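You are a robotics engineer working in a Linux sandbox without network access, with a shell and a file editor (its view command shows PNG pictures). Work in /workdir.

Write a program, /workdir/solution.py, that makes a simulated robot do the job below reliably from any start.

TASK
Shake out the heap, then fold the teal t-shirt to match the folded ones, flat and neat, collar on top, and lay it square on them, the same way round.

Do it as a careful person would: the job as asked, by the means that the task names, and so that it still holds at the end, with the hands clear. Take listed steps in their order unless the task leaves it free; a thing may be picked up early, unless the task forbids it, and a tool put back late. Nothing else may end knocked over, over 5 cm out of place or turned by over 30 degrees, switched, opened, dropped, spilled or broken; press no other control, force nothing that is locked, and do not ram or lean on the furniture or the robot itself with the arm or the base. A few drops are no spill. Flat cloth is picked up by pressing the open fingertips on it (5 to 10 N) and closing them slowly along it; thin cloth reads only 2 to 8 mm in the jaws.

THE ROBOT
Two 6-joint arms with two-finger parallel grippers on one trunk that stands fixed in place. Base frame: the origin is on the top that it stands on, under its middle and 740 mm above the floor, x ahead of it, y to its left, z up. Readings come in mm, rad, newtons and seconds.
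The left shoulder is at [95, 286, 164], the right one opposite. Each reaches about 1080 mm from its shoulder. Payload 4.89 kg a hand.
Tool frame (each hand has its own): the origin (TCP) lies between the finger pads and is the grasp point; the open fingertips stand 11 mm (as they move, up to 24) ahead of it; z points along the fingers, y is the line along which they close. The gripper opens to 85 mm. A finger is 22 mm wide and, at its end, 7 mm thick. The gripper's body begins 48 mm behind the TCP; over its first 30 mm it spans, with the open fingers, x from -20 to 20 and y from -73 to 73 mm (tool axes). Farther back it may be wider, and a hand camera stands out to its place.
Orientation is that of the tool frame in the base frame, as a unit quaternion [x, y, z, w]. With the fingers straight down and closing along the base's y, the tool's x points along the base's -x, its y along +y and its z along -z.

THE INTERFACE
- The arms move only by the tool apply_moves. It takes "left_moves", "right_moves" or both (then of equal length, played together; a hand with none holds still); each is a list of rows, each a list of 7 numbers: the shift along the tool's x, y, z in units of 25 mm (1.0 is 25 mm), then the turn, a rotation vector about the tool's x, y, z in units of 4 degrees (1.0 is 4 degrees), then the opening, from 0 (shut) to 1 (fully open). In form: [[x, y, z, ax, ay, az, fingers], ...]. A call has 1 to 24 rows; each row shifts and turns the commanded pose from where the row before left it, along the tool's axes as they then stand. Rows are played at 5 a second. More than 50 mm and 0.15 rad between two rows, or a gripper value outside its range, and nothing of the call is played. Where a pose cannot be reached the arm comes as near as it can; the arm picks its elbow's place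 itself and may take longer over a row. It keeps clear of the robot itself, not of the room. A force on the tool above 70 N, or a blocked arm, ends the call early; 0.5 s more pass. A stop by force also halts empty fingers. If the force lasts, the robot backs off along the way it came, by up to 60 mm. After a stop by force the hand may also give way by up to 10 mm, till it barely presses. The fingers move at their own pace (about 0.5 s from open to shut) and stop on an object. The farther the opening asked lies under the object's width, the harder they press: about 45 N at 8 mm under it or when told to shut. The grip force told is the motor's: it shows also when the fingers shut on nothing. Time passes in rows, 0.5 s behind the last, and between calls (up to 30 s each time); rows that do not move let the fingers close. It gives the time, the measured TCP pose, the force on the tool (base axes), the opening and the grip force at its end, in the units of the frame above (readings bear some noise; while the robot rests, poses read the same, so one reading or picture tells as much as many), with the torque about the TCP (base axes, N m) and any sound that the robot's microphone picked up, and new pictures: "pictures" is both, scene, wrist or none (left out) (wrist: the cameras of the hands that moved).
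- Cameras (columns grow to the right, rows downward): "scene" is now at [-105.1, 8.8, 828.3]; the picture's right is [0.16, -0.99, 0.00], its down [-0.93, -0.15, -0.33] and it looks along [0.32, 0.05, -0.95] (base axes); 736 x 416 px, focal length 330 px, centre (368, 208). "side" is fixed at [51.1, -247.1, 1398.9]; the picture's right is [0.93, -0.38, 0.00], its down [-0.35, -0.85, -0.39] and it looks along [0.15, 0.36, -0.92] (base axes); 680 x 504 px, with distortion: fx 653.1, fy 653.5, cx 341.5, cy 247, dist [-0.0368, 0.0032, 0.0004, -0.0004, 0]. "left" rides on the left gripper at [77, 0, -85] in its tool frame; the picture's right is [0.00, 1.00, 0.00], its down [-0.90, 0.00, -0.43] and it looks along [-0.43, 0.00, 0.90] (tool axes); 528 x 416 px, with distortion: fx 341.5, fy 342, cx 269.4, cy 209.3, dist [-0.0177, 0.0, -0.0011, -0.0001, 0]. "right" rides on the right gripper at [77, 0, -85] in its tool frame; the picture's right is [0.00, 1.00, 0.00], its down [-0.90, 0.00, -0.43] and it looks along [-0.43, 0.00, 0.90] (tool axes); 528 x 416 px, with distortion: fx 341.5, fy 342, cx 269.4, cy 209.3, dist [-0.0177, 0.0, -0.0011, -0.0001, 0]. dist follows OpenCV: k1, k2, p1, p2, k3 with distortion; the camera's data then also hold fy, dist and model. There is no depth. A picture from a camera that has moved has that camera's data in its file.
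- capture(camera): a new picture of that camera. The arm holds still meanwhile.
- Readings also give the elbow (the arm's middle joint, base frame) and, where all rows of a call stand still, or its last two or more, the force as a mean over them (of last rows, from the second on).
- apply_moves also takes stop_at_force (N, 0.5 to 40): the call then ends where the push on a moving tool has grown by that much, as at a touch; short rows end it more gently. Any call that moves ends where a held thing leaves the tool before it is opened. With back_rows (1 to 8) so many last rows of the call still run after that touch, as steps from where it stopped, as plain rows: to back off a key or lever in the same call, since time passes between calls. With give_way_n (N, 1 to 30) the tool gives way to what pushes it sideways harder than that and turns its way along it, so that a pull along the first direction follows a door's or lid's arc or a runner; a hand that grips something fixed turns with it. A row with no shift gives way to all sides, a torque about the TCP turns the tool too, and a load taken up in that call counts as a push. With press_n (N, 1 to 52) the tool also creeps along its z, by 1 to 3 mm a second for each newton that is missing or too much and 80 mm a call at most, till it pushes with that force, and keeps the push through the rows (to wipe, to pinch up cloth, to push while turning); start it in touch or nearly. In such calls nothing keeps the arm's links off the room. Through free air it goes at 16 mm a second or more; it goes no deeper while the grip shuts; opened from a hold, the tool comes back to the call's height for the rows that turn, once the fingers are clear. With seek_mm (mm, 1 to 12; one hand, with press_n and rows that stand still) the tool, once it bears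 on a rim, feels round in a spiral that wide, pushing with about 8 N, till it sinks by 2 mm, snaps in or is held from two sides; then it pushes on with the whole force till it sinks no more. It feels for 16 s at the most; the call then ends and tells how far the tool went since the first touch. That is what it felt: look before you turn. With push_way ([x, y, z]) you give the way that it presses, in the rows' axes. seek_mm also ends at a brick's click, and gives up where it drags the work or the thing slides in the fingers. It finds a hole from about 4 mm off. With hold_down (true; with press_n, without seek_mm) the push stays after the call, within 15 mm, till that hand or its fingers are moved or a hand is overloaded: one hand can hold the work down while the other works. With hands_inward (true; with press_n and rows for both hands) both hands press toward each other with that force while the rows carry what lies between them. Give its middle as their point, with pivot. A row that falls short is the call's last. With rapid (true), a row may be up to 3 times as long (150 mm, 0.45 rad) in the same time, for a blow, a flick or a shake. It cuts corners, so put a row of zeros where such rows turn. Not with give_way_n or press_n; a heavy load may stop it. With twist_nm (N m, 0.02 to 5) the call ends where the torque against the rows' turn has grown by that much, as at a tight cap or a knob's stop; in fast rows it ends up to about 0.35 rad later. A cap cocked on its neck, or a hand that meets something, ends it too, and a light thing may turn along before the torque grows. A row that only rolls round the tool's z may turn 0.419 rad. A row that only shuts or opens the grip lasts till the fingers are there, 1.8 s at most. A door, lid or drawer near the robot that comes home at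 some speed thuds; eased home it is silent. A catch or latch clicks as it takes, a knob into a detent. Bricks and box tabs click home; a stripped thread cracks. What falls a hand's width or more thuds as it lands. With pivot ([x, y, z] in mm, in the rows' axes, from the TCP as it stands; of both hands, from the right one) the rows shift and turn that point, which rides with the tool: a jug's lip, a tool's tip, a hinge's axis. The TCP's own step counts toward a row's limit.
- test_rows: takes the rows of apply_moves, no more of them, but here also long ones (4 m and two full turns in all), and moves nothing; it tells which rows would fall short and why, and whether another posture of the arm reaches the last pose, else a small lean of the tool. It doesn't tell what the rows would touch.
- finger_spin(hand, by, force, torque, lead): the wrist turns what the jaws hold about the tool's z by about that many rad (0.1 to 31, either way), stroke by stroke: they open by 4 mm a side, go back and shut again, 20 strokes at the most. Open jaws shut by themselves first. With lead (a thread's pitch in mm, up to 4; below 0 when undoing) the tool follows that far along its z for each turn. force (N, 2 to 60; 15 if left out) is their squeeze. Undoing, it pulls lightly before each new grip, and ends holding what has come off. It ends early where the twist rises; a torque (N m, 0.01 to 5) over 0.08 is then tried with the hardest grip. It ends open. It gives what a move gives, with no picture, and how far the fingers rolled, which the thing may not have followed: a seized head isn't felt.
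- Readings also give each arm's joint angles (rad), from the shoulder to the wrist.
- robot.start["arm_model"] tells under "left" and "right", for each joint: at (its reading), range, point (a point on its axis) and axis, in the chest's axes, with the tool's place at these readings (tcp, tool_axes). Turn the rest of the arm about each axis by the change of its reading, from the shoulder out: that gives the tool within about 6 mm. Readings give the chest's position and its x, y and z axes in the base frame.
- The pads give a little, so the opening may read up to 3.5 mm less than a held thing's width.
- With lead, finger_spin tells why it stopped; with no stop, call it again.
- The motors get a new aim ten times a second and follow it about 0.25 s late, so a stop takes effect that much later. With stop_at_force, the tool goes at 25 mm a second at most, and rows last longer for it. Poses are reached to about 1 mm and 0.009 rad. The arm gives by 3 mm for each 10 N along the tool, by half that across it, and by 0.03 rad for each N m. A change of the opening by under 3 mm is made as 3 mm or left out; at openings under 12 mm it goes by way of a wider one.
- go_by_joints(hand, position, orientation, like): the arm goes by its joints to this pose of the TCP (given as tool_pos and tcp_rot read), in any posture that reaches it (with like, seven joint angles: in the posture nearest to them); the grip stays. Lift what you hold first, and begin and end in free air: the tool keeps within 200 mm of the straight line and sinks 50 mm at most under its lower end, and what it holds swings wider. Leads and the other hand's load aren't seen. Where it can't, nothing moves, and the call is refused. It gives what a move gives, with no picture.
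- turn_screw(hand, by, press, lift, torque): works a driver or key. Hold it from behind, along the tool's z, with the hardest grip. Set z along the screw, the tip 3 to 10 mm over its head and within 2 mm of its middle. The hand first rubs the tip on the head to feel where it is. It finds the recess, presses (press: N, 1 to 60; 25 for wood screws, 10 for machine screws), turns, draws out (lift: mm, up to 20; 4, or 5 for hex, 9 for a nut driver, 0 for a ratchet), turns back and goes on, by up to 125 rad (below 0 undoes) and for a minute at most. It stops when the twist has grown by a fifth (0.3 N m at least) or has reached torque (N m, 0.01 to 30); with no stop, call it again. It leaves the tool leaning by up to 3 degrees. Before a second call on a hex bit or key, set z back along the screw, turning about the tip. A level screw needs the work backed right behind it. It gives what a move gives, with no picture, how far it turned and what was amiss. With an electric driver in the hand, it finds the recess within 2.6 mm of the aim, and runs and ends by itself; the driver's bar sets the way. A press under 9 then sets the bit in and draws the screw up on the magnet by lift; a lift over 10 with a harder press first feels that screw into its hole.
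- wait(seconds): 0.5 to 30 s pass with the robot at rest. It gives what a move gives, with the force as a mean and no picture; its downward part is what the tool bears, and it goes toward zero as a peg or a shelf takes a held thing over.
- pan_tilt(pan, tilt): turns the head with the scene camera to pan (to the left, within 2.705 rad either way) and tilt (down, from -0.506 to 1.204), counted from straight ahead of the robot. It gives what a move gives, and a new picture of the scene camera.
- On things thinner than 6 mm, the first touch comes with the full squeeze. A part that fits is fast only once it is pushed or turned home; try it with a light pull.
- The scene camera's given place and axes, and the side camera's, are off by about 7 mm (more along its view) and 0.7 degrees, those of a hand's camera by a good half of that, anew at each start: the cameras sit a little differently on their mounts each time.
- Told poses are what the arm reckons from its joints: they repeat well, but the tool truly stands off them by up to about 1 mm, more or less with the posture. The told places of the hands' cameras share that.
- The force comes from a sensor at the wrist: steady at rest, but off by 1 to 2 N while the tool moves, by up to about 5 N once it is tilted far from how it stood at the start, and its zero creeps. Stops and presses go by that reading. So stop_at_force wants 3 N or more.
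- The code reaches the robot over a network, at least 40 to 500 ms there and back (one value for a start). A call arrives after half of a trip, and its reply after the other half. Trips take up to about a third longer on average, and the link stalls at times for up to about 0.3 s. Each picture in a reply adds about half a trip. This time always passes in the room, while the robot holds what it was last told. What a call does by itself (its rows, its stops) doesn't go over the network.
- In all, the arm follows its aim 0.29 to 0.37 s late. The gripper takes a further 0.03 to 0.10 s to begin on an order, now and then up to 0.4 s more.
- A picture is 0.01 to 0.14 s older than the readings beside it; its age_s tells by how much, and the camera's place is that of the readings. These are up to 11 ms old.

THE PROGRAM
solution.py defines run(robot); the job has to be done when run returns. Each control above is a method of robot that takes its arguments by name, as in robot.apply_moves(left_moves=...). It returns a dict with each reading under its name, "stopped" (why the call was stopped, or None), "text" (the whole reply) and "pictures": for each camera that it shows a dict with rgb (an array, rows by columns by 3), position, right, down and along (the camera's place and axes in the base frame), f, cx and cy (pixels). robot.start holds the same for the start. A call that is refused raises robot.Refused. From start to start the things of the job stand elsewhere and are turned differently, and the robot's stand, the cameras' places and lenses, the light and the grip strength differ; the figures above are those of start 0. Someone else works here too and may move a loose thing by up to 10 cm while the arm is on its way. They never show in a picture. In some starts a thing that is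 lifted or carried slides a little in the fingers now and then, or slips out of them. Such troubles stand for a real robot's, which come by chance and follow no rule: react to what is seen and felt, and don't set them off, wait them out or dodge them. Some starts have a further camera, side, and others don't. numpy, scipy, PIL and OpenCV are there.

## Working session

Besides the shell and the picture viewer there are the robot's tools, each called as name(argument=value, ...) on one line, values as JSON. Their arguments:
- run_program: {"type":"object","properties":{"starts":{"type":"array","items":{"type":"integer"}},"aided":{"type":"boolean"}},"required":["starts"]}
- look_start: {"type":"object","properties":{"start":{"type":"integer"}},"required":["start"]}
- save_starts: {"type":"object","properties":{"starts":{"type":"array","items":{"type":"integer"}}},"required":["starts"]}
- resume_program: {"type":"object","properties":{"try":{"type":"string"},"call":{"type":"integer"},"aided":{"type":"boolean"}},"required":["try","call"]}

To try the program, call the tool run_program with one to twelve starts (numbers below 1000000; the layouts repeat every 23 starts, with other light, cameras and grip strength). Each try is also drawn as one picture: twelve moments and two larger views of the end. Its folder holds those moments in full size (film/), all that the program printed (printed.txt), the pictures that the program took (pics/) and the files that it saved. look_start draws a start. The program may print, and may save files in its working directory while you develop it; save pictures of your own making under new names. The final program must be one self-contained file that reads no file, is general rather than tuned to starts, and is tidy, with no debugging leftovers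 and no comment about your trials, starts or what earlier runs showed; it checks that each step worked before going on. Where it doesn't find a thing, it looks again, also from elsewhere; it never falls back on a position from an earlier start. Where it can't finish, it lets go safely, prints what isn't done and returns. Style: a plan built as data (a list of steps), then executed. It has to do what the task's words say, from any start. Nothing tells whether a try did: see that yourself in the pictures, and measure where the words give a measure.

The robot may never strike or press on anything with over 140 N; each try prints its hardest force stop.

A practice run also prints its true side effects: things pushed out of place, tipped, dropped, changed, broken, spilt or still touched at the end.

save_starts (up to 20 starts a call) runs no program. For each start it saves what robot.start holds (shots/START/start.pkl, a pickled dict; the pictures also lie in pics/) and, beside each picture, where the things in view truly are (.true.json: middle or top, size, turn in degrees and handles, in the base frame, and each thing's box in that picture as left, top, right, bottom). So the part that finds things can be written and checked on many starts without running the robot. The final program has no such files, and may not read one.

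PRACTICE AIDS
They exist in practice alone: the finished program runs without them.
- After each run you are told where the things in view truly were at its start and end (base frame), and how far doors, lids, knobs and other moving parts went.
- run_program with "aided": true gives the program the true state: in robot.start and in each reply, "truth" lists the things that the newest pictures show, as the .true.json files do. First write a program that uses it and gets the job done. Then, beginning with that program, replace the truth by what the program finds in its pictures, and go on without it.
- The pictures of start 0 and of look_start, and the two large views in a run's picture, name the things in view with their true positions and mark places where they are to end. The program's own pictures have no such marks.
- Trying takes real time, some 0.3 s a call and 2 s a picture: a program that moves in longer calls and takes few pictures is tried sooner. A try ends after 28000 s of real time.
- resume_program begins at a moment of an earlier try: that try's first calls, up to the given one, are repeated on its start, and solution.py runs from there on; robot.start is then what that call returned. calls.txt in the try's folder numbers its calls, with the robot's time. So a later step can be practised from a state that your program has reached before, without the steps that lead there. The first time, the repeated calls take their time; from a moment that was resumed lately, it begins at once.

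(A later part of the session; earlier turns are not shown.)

View /workdir/dev/a.png

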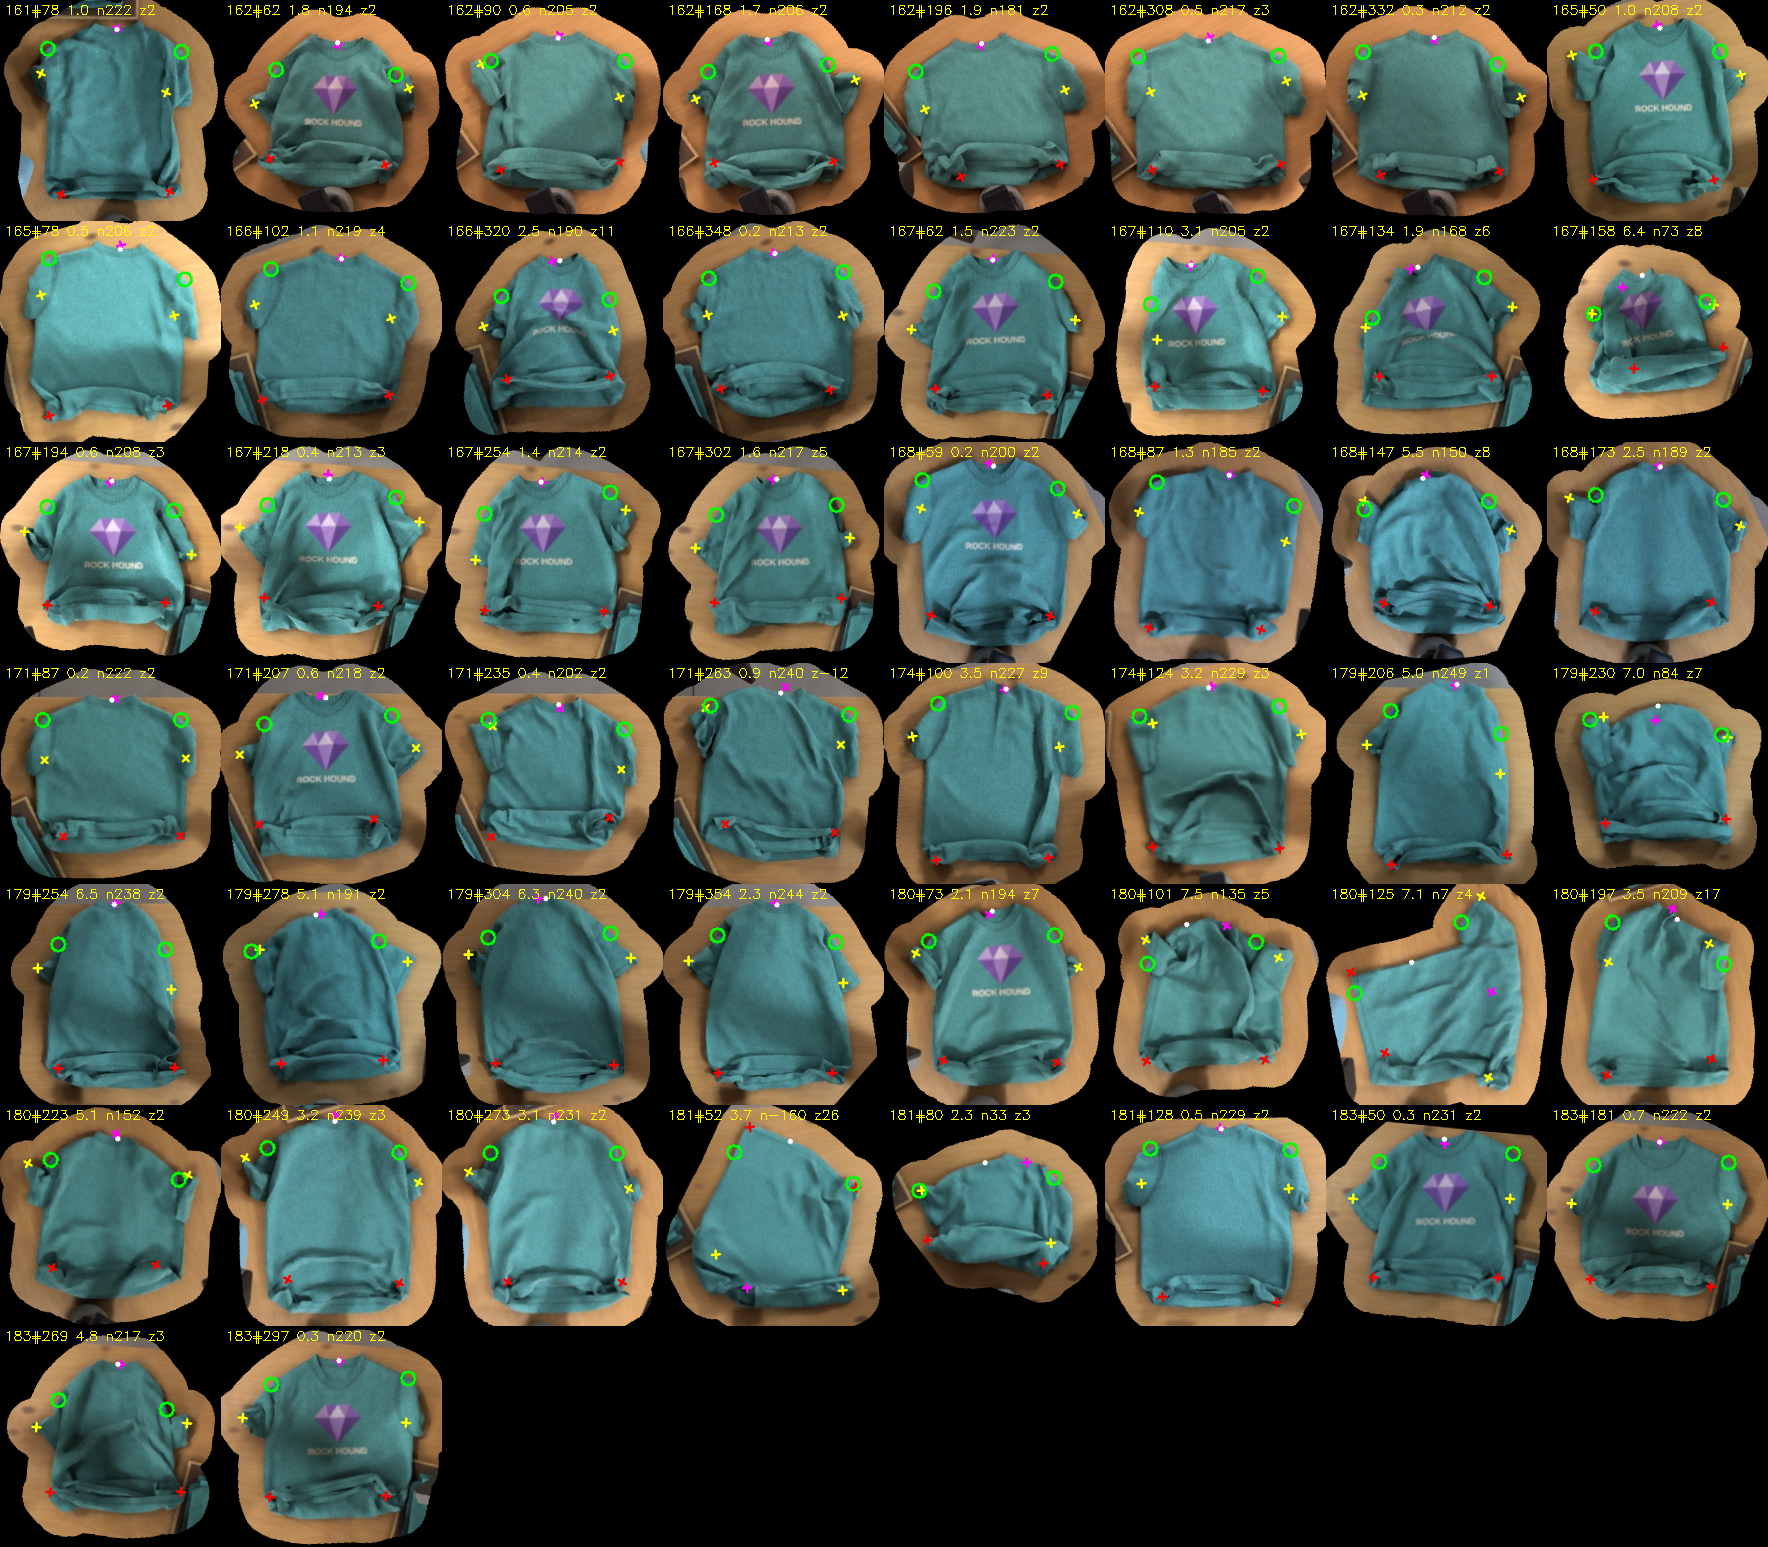

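```bash
cd /workdir; export OMP_NUM_THREADS=1; HALF=300 python3 dev/v2.py 7 0.85 'see<(check_flat|fold|stack)' 026_start168 026_start171 026_start180 026_start183 026_start179
```

```text
(no output)
```

View /workdir/dev/a.png

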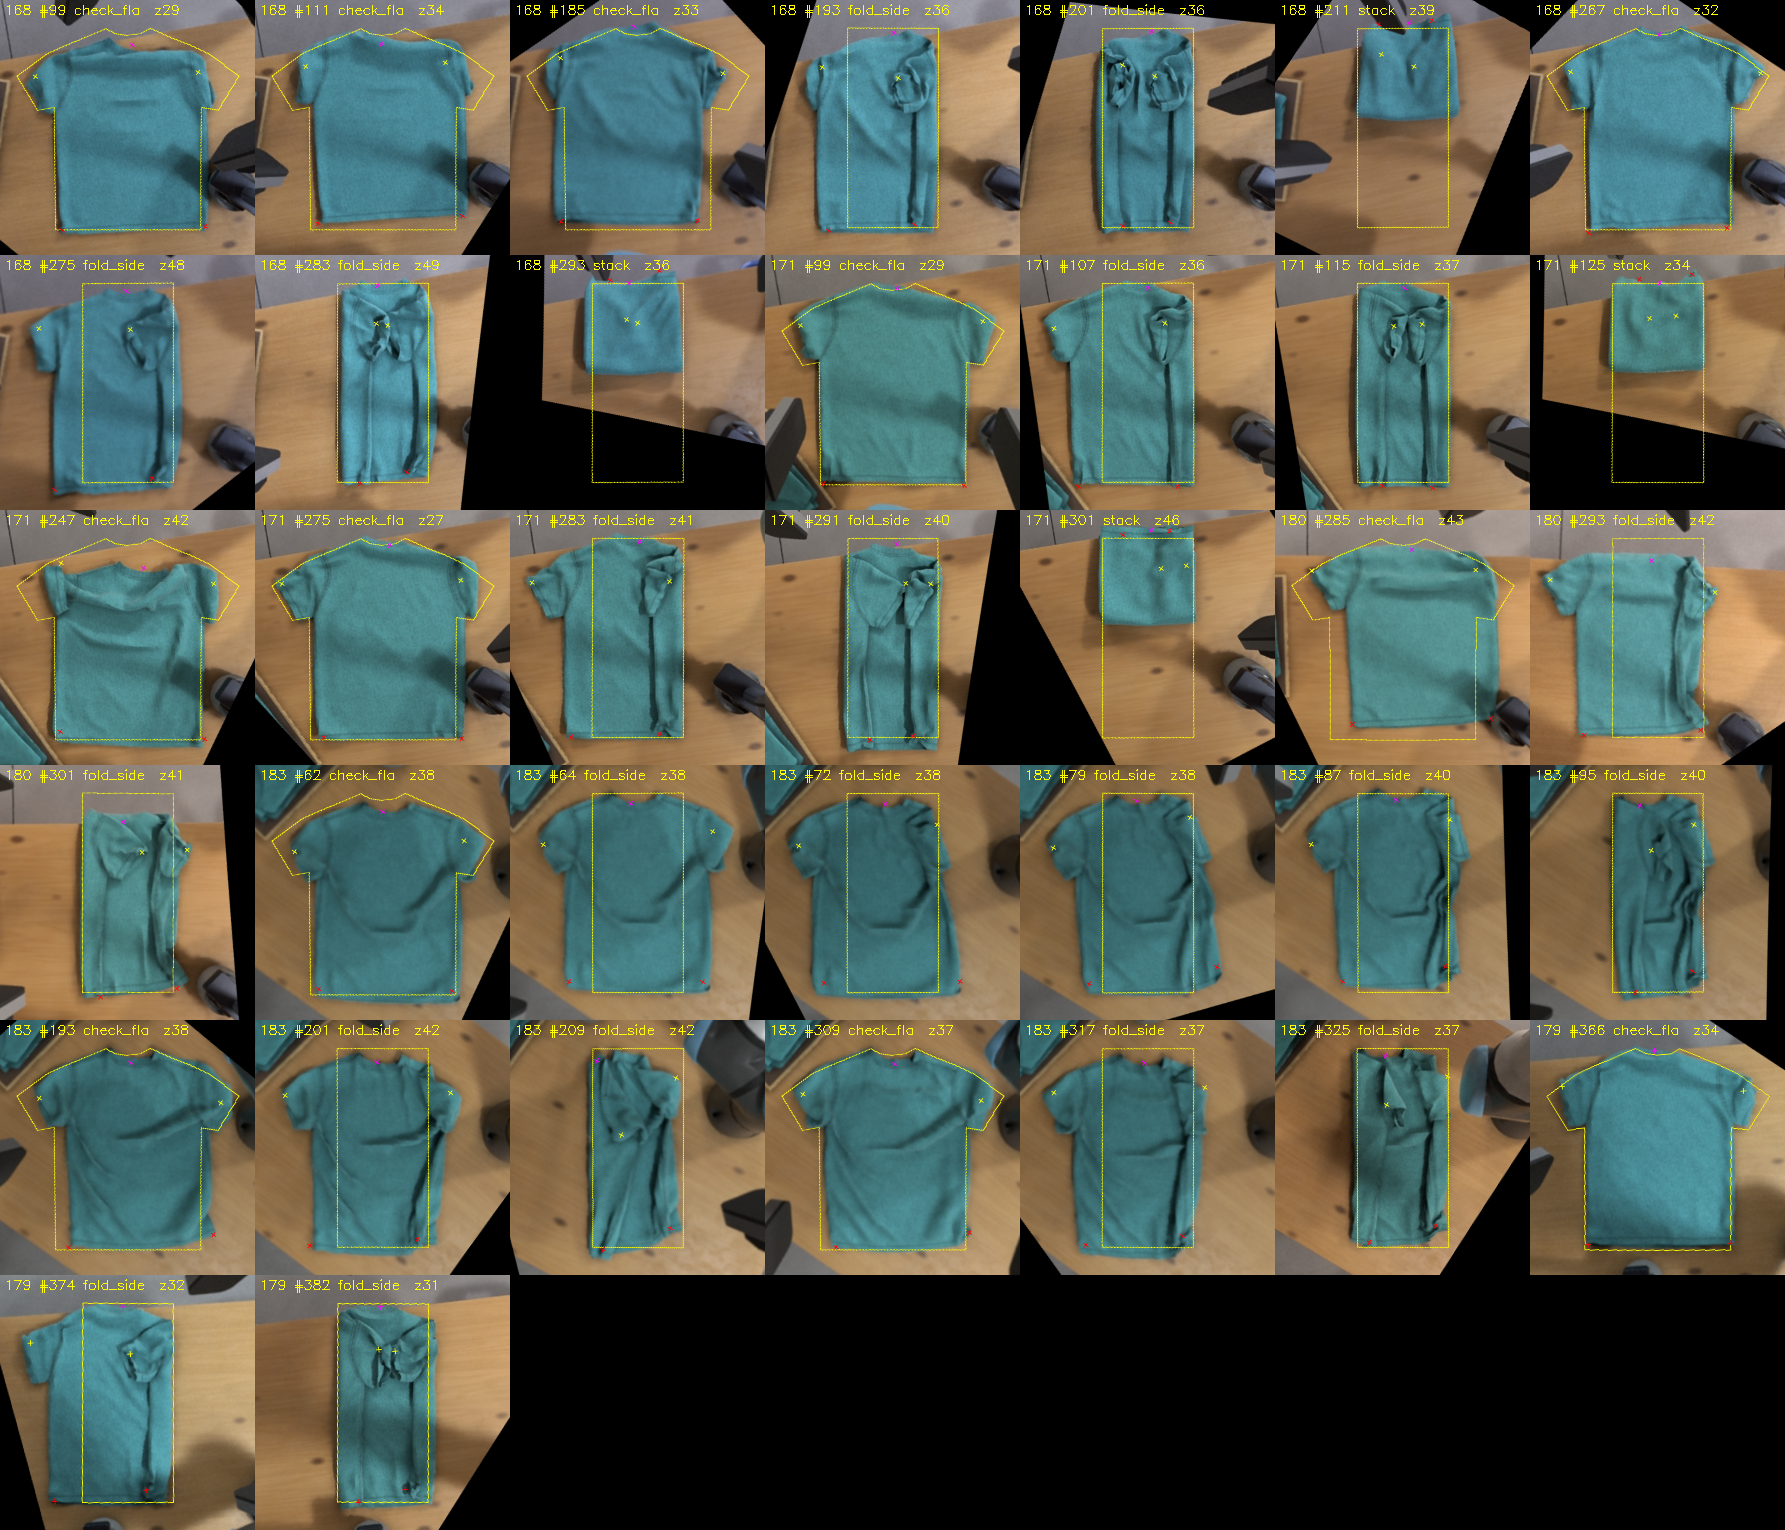

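```bash
cd /workdir && wc -l src/*.py && cat src/i_ways.py
```

```text
  172 src/a_kin.py
  185 src/b_move.py
  184 src/c_hold.py
  199 src/d_see.py
   42 src/e_shape.py
   85 src/g_site.py
   80 src/h_cloth.py
  373 src/i_ways.py
  599 src/j_job.py
 1919 total


# ---------------------------------------------------------------- the ways that the job needs
# Where both hands hold one edge, the way on the left of their frame comes first.

PINCH_OPENING, PINCH_FORCE = 42.0, 7.0
HANG_HEIGHT, FULL_STRETCH, FAR_END, TRAIL_HALF = 520.0, 285.0, 200.0, 235.0
FOLD_LINE, FOLD_TAPER, FOLD_ROLL, FOLD_LEAN = 102.0, 0.012, 7.0, 0.6
HEM_OVER, STACK_HALF, SHIRT_HANG, PACKET_HANG, LANDING_AT = 27.0, 80.0, 445.0, 219.0, -116.0
PUSH_LEAN, PUSH_RUN_UP, PUSH_HEIGHT = 0.2, 24.0, 3.4
# A pinch at the folded hem: its turn, and how far it lies inside the hem and inside the side.
HEM_PINCHES = ((0.0, 9.0, 24.0), (np.pi / 4, 10.0, 11.0), (np.pi / 2, 13.0, 7.0))
EDGE_TURNS, TURNS_ROUND, EITHER_WAY = (0.0, 0.35, -0.35), (0.0, 0.8, -0.8, 1.57), (0.0, np.pi)
SPREAD_ENDS = ((-260, 230), (-260, 150), (-260, 105), (-160, 130), (-90, 130), (-30, 130), (30, 130))

Hold = collections.namedtuple("Hold", "frame half height yaws")
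Take = collections.namedtuple("Take", "grips yaws turns inward")


def reversal(frame):
    """Half a turn for a frame that points back at the robot, else none."""
    return np.pi * (np.cos(frame.angle) < -0.3)


def hands_for(frame):
    """The hands that work on the left and on the right of a frame."""
    return HANDS[::-1] if reversal(frame) else HANDS


def corner_turns(sense):
    """A corner may be pinched across either of its edges, or between them."""
    return tuple(sense * np.pi / 4 * np.arange(3))


def pinch_at(point, yaw, height=3.0):
    return Station(at(point, height), yaw, pinch=True)


def hold_of(points, height, yaws):
    """The hold of two hands at these points, the left one first."""
    span = points[0] - points[1]
    return Hold(Frame(np.mean(points, 0), bearing(span) - np.pi / 2), norm(span[:2]) / 2, height, np.array(yaws))


def squared(yaws, frame):
    """The yaws nearest to these with which the fingers close along a frame's first axis."""
    return yaws + wrap(2 * (frame.angle + np.pi / 2 - np.array(yaws))) / 2


def abreast(frame, yaws, stops):
    """Ways of both hands side by side. A stop is (along, height, half span, wrists' lean apart, fingers' lean ahead)."""
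    return [[Station(at(frame([along, side * half]), height), yaw, np.array([0.3 * apart + ahead, -side * apart]) @ frame.axes)
             for along, height, half, apart, ahead in stops] for side, yaw in zip((1, -1), yaws)]


def chained(*pairs):
    return [[station for pair in pairs for station in pair[k]] for k in range(2)]


def swung(start, end, apart=0.25):
    """Ways that carry both hands from one hold to another."""
    turn = wrap(end.frame.angle - start.frame.angle)
    pairs = []
    for share in np.linspace(0, 1, 3 + int(max(abs(turn), *abs(end.yaws - start.yaws)) / 0.9)):
        origin, half, height, yaws = ((1 - share) * a + share * b for a, b in
                                      zip((start.frame.origin, *start[1:]), (end.frame.origin, *end[1:])))
        pairs.append(abreast(Frame(origin, start.frame.angle + share * turn), yaws, [(0, height, half, 0.1 + (apart - 0.1) * share, 0)]))
    return chained(*pairs)


def leaving(way, toward):
    """A way with a last station that draws the opened fingers off the cloth."""
    return way + [way[-1]._replace(tip=way[-1].tip + at(25 * toward, 65))]


def laden(ways, beyond, length, floor):
    """The ways of two hands with cloth of a length hanging between them and some way beyond."""
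    loads = []
    for left, right in zip(*ways):
        tops = np.linspace(left.tip, right.tip, 9) + np.outer(np.linspace(beyond, -beyond, 9), unit(left.tip - right.tip))
        loads.append((tops - 50 * UP, np.c_[tops[:, :2], np.maximum(floor + 20, tops[:, 2] - length + 20)], np.full(9, 20.0)))
    return [[station._replace(load=load) for station, load in zip(way, loads)] for way in ways]


def first_plan(site, options, hands=None):
    """The cost and the poses of the first of several (penalty, ways, turns) that fits."""
    for penalty, ways, turns in options:
        cost, poses = site.plan(ways, turns, hands)
        if poses:
            return cost + penalty, poses
    return 100.0, None


def trail_way(trail, pinch):
    """From a pinch to hanging the shirt from one hand, and on to laying it down in a line, its lowest tip first."""
    top = trail([-TRAIL_HALF - 30, 0])
    stops = (at(0.7 * pinch.tip[:2] + 0.3 * top, 330), at(top, 590), at(trail([-15, 0]), 305), at(trail([TRAIL_HALF, 0]), 25))
    return leaving([pinch] + [Station(stop, pinch.yaw) for stop in stops], trail.axes[0])


def hanging_ways(start, frame, yaws, half, stretched):
    """From a hold on points twice half apart to hanging the shirt over a frame with slack, and on to a stretch."""
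    high = Hold(frame, np.clip(half - 8, 70, stretched - 30), HANG_HEIGHT, np.array(yaws))
    return chained(swung(start, high), abreast(frame, yaws, [(0, HANG_HEIGHT, stretched, 0.25, 0)]))


def lane_ways(lane, half, start, yaws):
    """From a hold to hanging the shirt over the lane."""
    return hanging_ways(start, Frame(lane([FAR_END - 70, 0]), lane.angle), yaws, half, FULL_STRETCH)


def spreading_ways(lane, yaws, half, end, end_half):
    """Lays the hanging shirt down toward the robot, so that what hangs lowest lies at the lane's far end."""
    start = FAR_END + HANG_HEIGHT - np.interp(half, [180, 250], [480, 385])
    end, end_half = max(end, start - HANG_HEIGHT + 25), min(half, end_half)
    halves = (half, min(half, end_half + 100), min(half, end_half + 15), end_half)
    stops = [(along, HANG_HEIGHT - start + along, span, 0.2, 0) for along, span in zip(np.linspace(start, end, 4), halves)]
    return [leaving(way, -lane.axes[0]) for way in abreast(lane, yaws, stops + [(end, 20, end_half, 0.15, 0)])]


def spreading_options(site, lane, yaws, half):
    """The spreading ways that end on the free table and keep the cloth off the posts, with their ranks by length."""
    for rank, end in enumerate(SPREAD_ENDS):
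        ways = spreading_ways(lane, yaws, half, *end)
        spans = np.linspace(*([station.tip for station in way[:-1]] for way in ways), 12)
        if sample(site.posts, spans).min() > 25 and sample(site.free, spans[[0, -1], -1]).min() > 15:
            yield rank, ways


def bed_ways(bed, yaws, half):
    """Lays the shirt that hangs by its shoulders on its bed, hem first."""
    end = 236 - 0.43 * half
    high = abreast(bed, yaws, [(end - back, height, half, 0.2, 0) for back, height in ((330, 495), (SHIRT_HANG, SHIRT_HANG + 20), (240, 300))])
    low = abreast(bed, yaws, [(end - 120, 200, half, 0.15, -0.1), (end - 38, 92, half, 0.1, -0.35), (end, 14, half, 0.05, -0.5)])
    return [leaving(way, bed.axes[0]) for way in chained(laden(high, 175 - half, SHIRT_HANG, 0), low)]


def shoulder_ways(bed, half, start, yaws):
    """From a hold on the shoulders to hanging the shirt over its bed and laying it there."""
    return chained(hanging_ways(start, Frame(bed([-40, 0]), bed.angle), yaws, half, 215), bed_ways(bed, yaws, half))


def plan_lift(site, take, frame, onward):
    """Poses for a take and for the ways onward(frame, half, hold, yaws) from it, or None.

    Where the arms would have to cross and the take has an inward way, one hand first carries its grip round the
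    other one: its poses come first."""
    grips, yaws, turns, inward = take
    start, hands = hold_of(grips, 130, yaws), hands_for(frame)
    half, square = start.half, squared(yaws, start.frame)
    pinches = [[pinch_at(grip, yaw)] for grip, yaw in zip(grips, yaws)]
    if abs(wrap(start.frame.angle - reversal(frame))) < 2.1:
        _, poses = site.plan(chained(pinches, onward(frame, half, start, square + wrap(frame.angle - start.frame.angle))), turns, hands)
        if poses:
            return None, poses
    found = []
    for first, second in ((0, 1), (1, 0)) if inward is not None else ():
        points, halfway, left_turns = np.array(grips), np.array(yaws), list(turns)
        points[first] = grips[second] + 170 * inward
        angle = hold_of(points, 0, yaws).frame.angle
        turn = wrap(angle - start.frame.angle) + wrap(frame.angle - angle)
        halfway[first] += turn / 2
        ways = onward(frame, half, hold_of(points, 130, halfway), square + turn)
        carried = [Station(at(grips[first], 100), yaws[first]), Station(at(points[first], 130), halfway[first])]
        _, lead = site.plan([pinches[first] + carried + ways[first][1:]], [turns[first]], (HANDS[first],))
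        if lead and abs(wrap(angle)) < 2.1:
            left_turns[first] = (yaw_of(lead[HANDS[first]][0][1]) - yaws[first],)
            cost, poses = site.plan(chained([ways[k][:1] if k == first else pinches[k] for k in range(2)], ways), left_turns, HANDS)
            if poses:
                found.append((cost, first, {hand: stops[:2] + poses[hand][:1] for hand, stops in lead.items()}, poses))
    return min(found)[2:] if found else None


def fold_way(start, end, yaw, rest_height, most_lean=FOLD_LEAN):
    """Carries an edge over in an arc a little flatter than the flap's own."""
    toward, length = unit(end - start), norm(end - start)
    top = 0.36 * length
    arc = ((0.17, 0.7 * top + 6, -0.2), (0.5, top + 6, 0.2), (0.8, 0.6 * top + rest_height, 0.7), (1, rest_height, 1))
    return leaving([pinch_at(start, yaw)] + [Station(at(start + share * length * toward, z), yaw, -toward * most_lean * lean)
                                             for share, z, lean in arc], toward * most_lean / FOLD_LEAN)


def side_ways(shirt, side, grips):
    """Folds the points grips of one side, as (along, out), over the fold line; with the turns that their pinches allow."""
    line = Frame((0, FOLD_LINE + FOLD_ROLL), FOLD_TAPER)
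    return ([fold_way(*shirt(np.array([grip, line(line.local(grip) * [1, -1])]) * [1, side]), shirt.angle, 16) for grip in grips],
            [corner_turns(side) if along < -190 else EDGE_TURNS for along, _ in grips])


def plan_half_fold(site, shirt, corners, top):
    """Folds the hem, pinched near its corners, up to the top."""
    def way(corner, lean, turn, along, inward):
        side = np.sign(corner[1])
        grip = corner + [along, -side * inward]
        return fold_way(shirt(grip), shirt([top + HEM_OVER - along, grip[1]]), shirt.angle + np.pi / 2 - side * turn, 26, lean)

    options = sorted((left[0] + right[0] + 6 * (FOLD_LEAN - lean), lean, left, right)
                     for lean, left, right in itertools.product((FOLD_LEAN, 0.0), HEM_PINCHES, HEM_PINCHES))
    return first_plan(site, ((penalty, [way(corner, lean, *pinch) for corner, pinch in zip(corners, pair)], None) for penalty, lean, *pair in options))


def stack_ways(fold, pile, most_lean):
    """Turns the packet over like a page, from the frame at the middle of its fold onto the pile."""
    yaws, landing = np.full(2, fold.angle + np.pi / 2), Frame(pile([LANDING_AT, 0]), pile.angle)
    turned = yaws + wrap(pile.angle - fold.angle)
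    taken = abreast(fold, yaws, [(10, 12, STACK_HALF, 0.1, 0.24), (74, 170, STACK_HALF, 0.1, 0)])
    carried = swung(Hold(Frame(fold([124, 0]), fold.angle), STACK_HALF, 335, yaws),
                    Hold(Frame(landing([140, 0]), pile.angle), STACK_HALF, 335, turned), 0.1)
    laid = abreast(landing, turned, [(along * PACKET_HANG, PILE_TOP + up * PACKET_HANG, STACK_HALF, 0.1, -most_lean * lean) for along, up, lean in
                                     ((0, 1.14, 0.3), (0.12, 0.92, 0.4), (0.5, 0.64, 0.6), (0.84, 0.28, 0.85), (1, 0.08, 1))])
    return [leaving([way[0]._replace(pinch=True, load=None)] + way[1:], pile.axes[0])
            for way in laden(chained(taken, carried, laid), 8, PACKET_HANG, PILE_TOP)]


def plan_stack(site, fold):
    options = itertools.product((None, [(0.0, -0.6), (0.0, 0.6)]), (FOLD_LEAN, 0.0))
    return first_plan(site, ((rank, stack_ways(fold, site.pile, lean), turns) for rank, (turns, lean) in enumerate(options)))


def plan_push(site, origin, shift):
    """Poses in which both open fingertips of a hand shove the board from an origin along one of its axes, or None."""
    way, best = unit(shift), (LEAST_ROOM, None)
    edge = origin - abs(site.pile.axes @ way) @ BOARD_HALF * way
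    start, end = edge - PUSH_RUN_UP * way, edge + shift - 5 * way
    if sample(site.posts, np.linspace(start, end)[:, None] + np.outer([-46, 46], perp(way))).min() < 25:
        return None
    for hand, flip in itertools.product(HANDS, EITHER_WAY):
        axes = fingers_down(bearing(way) + flip, PUSH_LEAN, bearing(way))
        poses = [(at(spot, height) - OPEN_TIP_AHEAD * axes[:, 2], axes) for spot, height in
                 ((start, 130), (start, PUSH_HEIGHT), (end, PUSH_HEIGHT), (end - 15 * way, 15), (end - 30 * way, 130))]
        q = inverse(hand, *through(poses, 6))
        room = min(own_room(hand, q).min(), room_between(links_at(hand, q), links_at(OTHER[hand], PARKED[OTHER[hand]])).min())
        if room > best[0] and np.abs(np.diff(q, axis=0)).max() < 1:
            best = (room, {hand: poses})
    return best[1]


def plan_pushes(site, goal, slack=15.0):
    """The pushes, two at most, that take the board from its place to near a goal, or None."""
    shifts = [length * axis for length, axis in zip(site.pile.local(goal), site.pile.axes) if abs(length) > slack]
    for order in (shifts, shifts[::-1]):
        origins = site.pile.origin + np.cumsum([np.zeros(2), *order], 0)
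        pushes = [site.bears(origin + shift) and plan_push(site, origin, shift) for origin, shift in zip(origins, order)]
        if all(pushes):
            return pushes
    return None


# ---------------------------------------------------------------- choosing where to work

WORK_MIDDLE, HEADINGS = np.array([330.0, 0.0]), np.radians(np.arange(-75, 76, 5))
SLEEVE_GRIPS = np.array([[120.0, 251.0], [85.0, 229.0], [165.0, 192.0], [50.0, 205.0], [20.0, 163.0], [-20.0, 161.0]])
CORNER_GRIP, SHOULDER_GRIP = np.array([-222.0, 162.0]), np.array([180.0, 160.0])
LANE_EDGE = np.array([[FAR_END + 10, 0], [FAR_END + 10, 190], [40, 220], [-80, 140], [-220, 100], [-220, 0]])


def both_sides(points, step=None):
    points = np.atleast_2d(points) if step is None else resampled(points, step)
    return np.vstack([points, points * [1, -1]])


def spread_over(edge):
    """Points on a closed edge and all over its inside."""
    return np.vstack([edge * share for share in (1.0, 0.75, 0.5, 0.2)])


def ranked_frames(site, needs, angles, stride=3):
    """Frames that meet needs best. A need is (distances, points, margin wanted, lack that costs 1)."""
    cells = np.argwhere((site.free > 90) & (norm(GRID - WORK_MIDDLE) < 380))
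    cells = cells[(cells % stride == 0).all(1)]
    origins, found = GRID[tuple(cells.T)], []
    for angle in angles:
        cost = 0.3 * (wrap(2 * angle) / 2) ** 2 + (norm(origins - WORK_MIDDLE) / 280) ** 2
        for distances, points, margin, lack in needs:
            spots = cells[:, None] + np.round(Frame((0, 0), angle)(points) / CELL).astype(int)
            least = distances[tuple(np.clip(spots, 0, np.array(distances.shape) - 1).T)].min(0)
            cost += (np.maximum(0, margin - least) / lack) ** 2
        for _ in range(4):
            best = np.argmin(cost)
            found.append((cost[best], Frame(origins[best], angle)))
            cost = np.where(norm(origins - origins[best]) < 16, np.inf, cost)
    return sorted(found, key=lambda entry: entry[0])


def cheapest(frames, efforts, enough=4):
    """The frame that costs least once the arms' efforts there are counted in, or None."""
    found = []
    for cost, frame in frames[:120]:
        if len(found) >= enough or (found and cost > min(found)[0] - 0.5):
            break
        for effort in efforts(frame):
            cost += 0.25 * effort
            if effort >= 100:
                break
        else:
            found.append((cost, len(found), frame))
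    return min(found)[2] if found else None


def lane_frames(site, stride=3):
    edge, far = both_sides(LANE_EDGE, 35), both_sides(LANE_EDGE[:3], 35)
    needs = [(site.table, edge, 22, 20), (site.board, far, 25, 35), (site.board, edge, 0, 45),
             (site.posts, spread_over(far), 70, 35), (site.posts, spread_over(edge), 0, 60), (site.posts, both_sides(SPREAD_ENDS[3]), 120, 60)]
    return ranked_frames(site, needs, HEADINGS[abs(HEADINGS) < 1.1], stride)


def bed_frames(site, stride=3):
    body, sleeves, strip = both_sides(HALF_EDGE[8:], 30), both_sides(HALF_EDGE[4:9], 30), rim(np.array([234.0, 112.0]), 30)
    grips = both_sides([SHOULDER_GRIP, CORNER_GRIP])
    needs = [(site.table, np.vstack([body, grips]), 25, 15), (site.table, both_sides(HALF_EDGE[2]), -10, 15), (site.table, sleeves, 0, 50),
             (site.board, strip, 4, 10), (site.board, body, 5, 25), (site.board, sleeves, 5, 120), (site.board, grips, 30, 15),
             (site.posts, spread_over(np.vstack([body, sleeves])), 10, 5), (site.free, np.vstack([body, sleeves]), 45, 70)]
    return ranked_frames(site, needs, HEADINGS + reversal(site.pile), stride)


def choose_lane(site):
    """Where the shirt is shaken out and spread."""
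    def efforts(lane):
        yaws, grips = np.full(2, lane.angle + np.pi / 2), lane(both_sides([FAR_END - 30, 160]))
        pinches = [[pinch_at(grip, yaws[0])] for grip in grips]
        yield site.plan(chained(pinches, lane_ways(lane, 160, hold_of(grips, 130, yaws), yaws)), [EDGE_TURNS] * 2, HANDS)[0]
        for half in (160, 270):
            yield first_plan(site, ((0.7 * rank, ways, [EITHER_WAY] * 2) for rank, ways in spreading_options(site, lane, yaws, half)), HANDS)[0]

    return cheapest(lane_frames(site), efforts)


def choose_trail(site, lane):
    """Where the shirt is laid down in a line; the frame's first axis points the way of the hand, toward the pile's side."""
    def directed(frame):
        return Frame(frame.origin, frame.angle + np.copysign(np.pi / 2, frame.local(site.pile.origin)[1]))

    def efforts(frame):
        yaws, grips = np.full(2, frame.angle), frame(both_sides([0, TRAIL_HALF]))
        yield site.plan([trail_way(directed(frame), pinch_at(directed(frame)([-120, 0]), frame.angle))], [TURNS_ROUND])[0]
        pinches = [[pinch_at(grip, frame.angle)] for grip in grips]
        yield site.plan(chained(pinches, lane_ways(lane, TRAIL_HALF, hold_of(grips, 130, yaws), yaws)), [TURNS_ROUND] * 2, HANDS)[0]

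    line = both_sides(np.array([[0, 0], [0, TRAIL_HALF]]), 40)
    best = cheapest(ranked_frames(site, [(site.free, line, 100, 30)], HEADINGS[abs(HEADINGS) < 1.1]), efforts, 2)
    return best and directed(best)


def choose_bed(site, play=18.0):
    """Where the shirt is laid flat and folded, though it may land some way off."""
    def efforts(bed):
        yaws, hands = np.full(2, bed.angle + np.pi / 2), hands_for(bed)
        yield site.plan(bed_ways(bed, yaws, 170), [EITHER_WAY] * 2, hands)[0]
        yield plan_stack(site, Frame(bed([15, 0]), bed.angle))[0]
        for miss in play * CORNERS:
            cost, poses = plan_half_fold(site, Frame(bed(miss), bed.angle), both_sides([-235.0, 108.0]), 232)
            yield cost / 4 if poses else cost
        for side in (1, -1):
            free = [grip for grip in SLEEVE_GRIPS if site.pinch_turns(bed(grip * [1, side]), bed.angle)]
            yield first_plan(site, ((2 * rank, *side_ways(bed, side, [grip, CORNER_GRIP])) for rank, grip in enumerate(free[:3])))[0]
        retake = [[pinch_at(grip, yaws[0]), Station(at(grip, 130), yaws[0])] for grip in bed(both_sides(SHOULDER_GRIP))]
        yield min(6, site.plan(retake, [EDGE_TURNS] * 2, hands)[0])

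    return cheapest(bed_frames(site), efforts) or (choose_bed(site, 0.0) if play else None)


def roomy_sites(site):
    """The site as it is and as it would be with the board pushed aside, the one with most room for least pushing first."""
    found = []
    for offset in itertools.product(range(-240, 241, 60), repeat=2):
        goal = site.pile(offset)
        if norm(goal - WORK_MIDDLE) + 1 > norm(site.pile.origin - WORK_MIDDLE) and plan_pushes(site, goal) is not None:
            moved = Site(site.table, Frame(goal, site.pile.angle))
            if plan_pushes(moved, site.pile.origin) is not None:
                reach = max(norm(goal - SHOULDER[hand][:2]) for hand in HANDS)
                found.append((bed_frames(moved, 8)[0][0] + lane_frames(moved, 8)[0][0] + 0.8 * np.count_nonzero(offset)
                              + norm(offset) / 400 + (max(0, reach - 950) / 40) ** 2, len(found), moved))
    return [moved for _, _, moved in sorted(found)]
```

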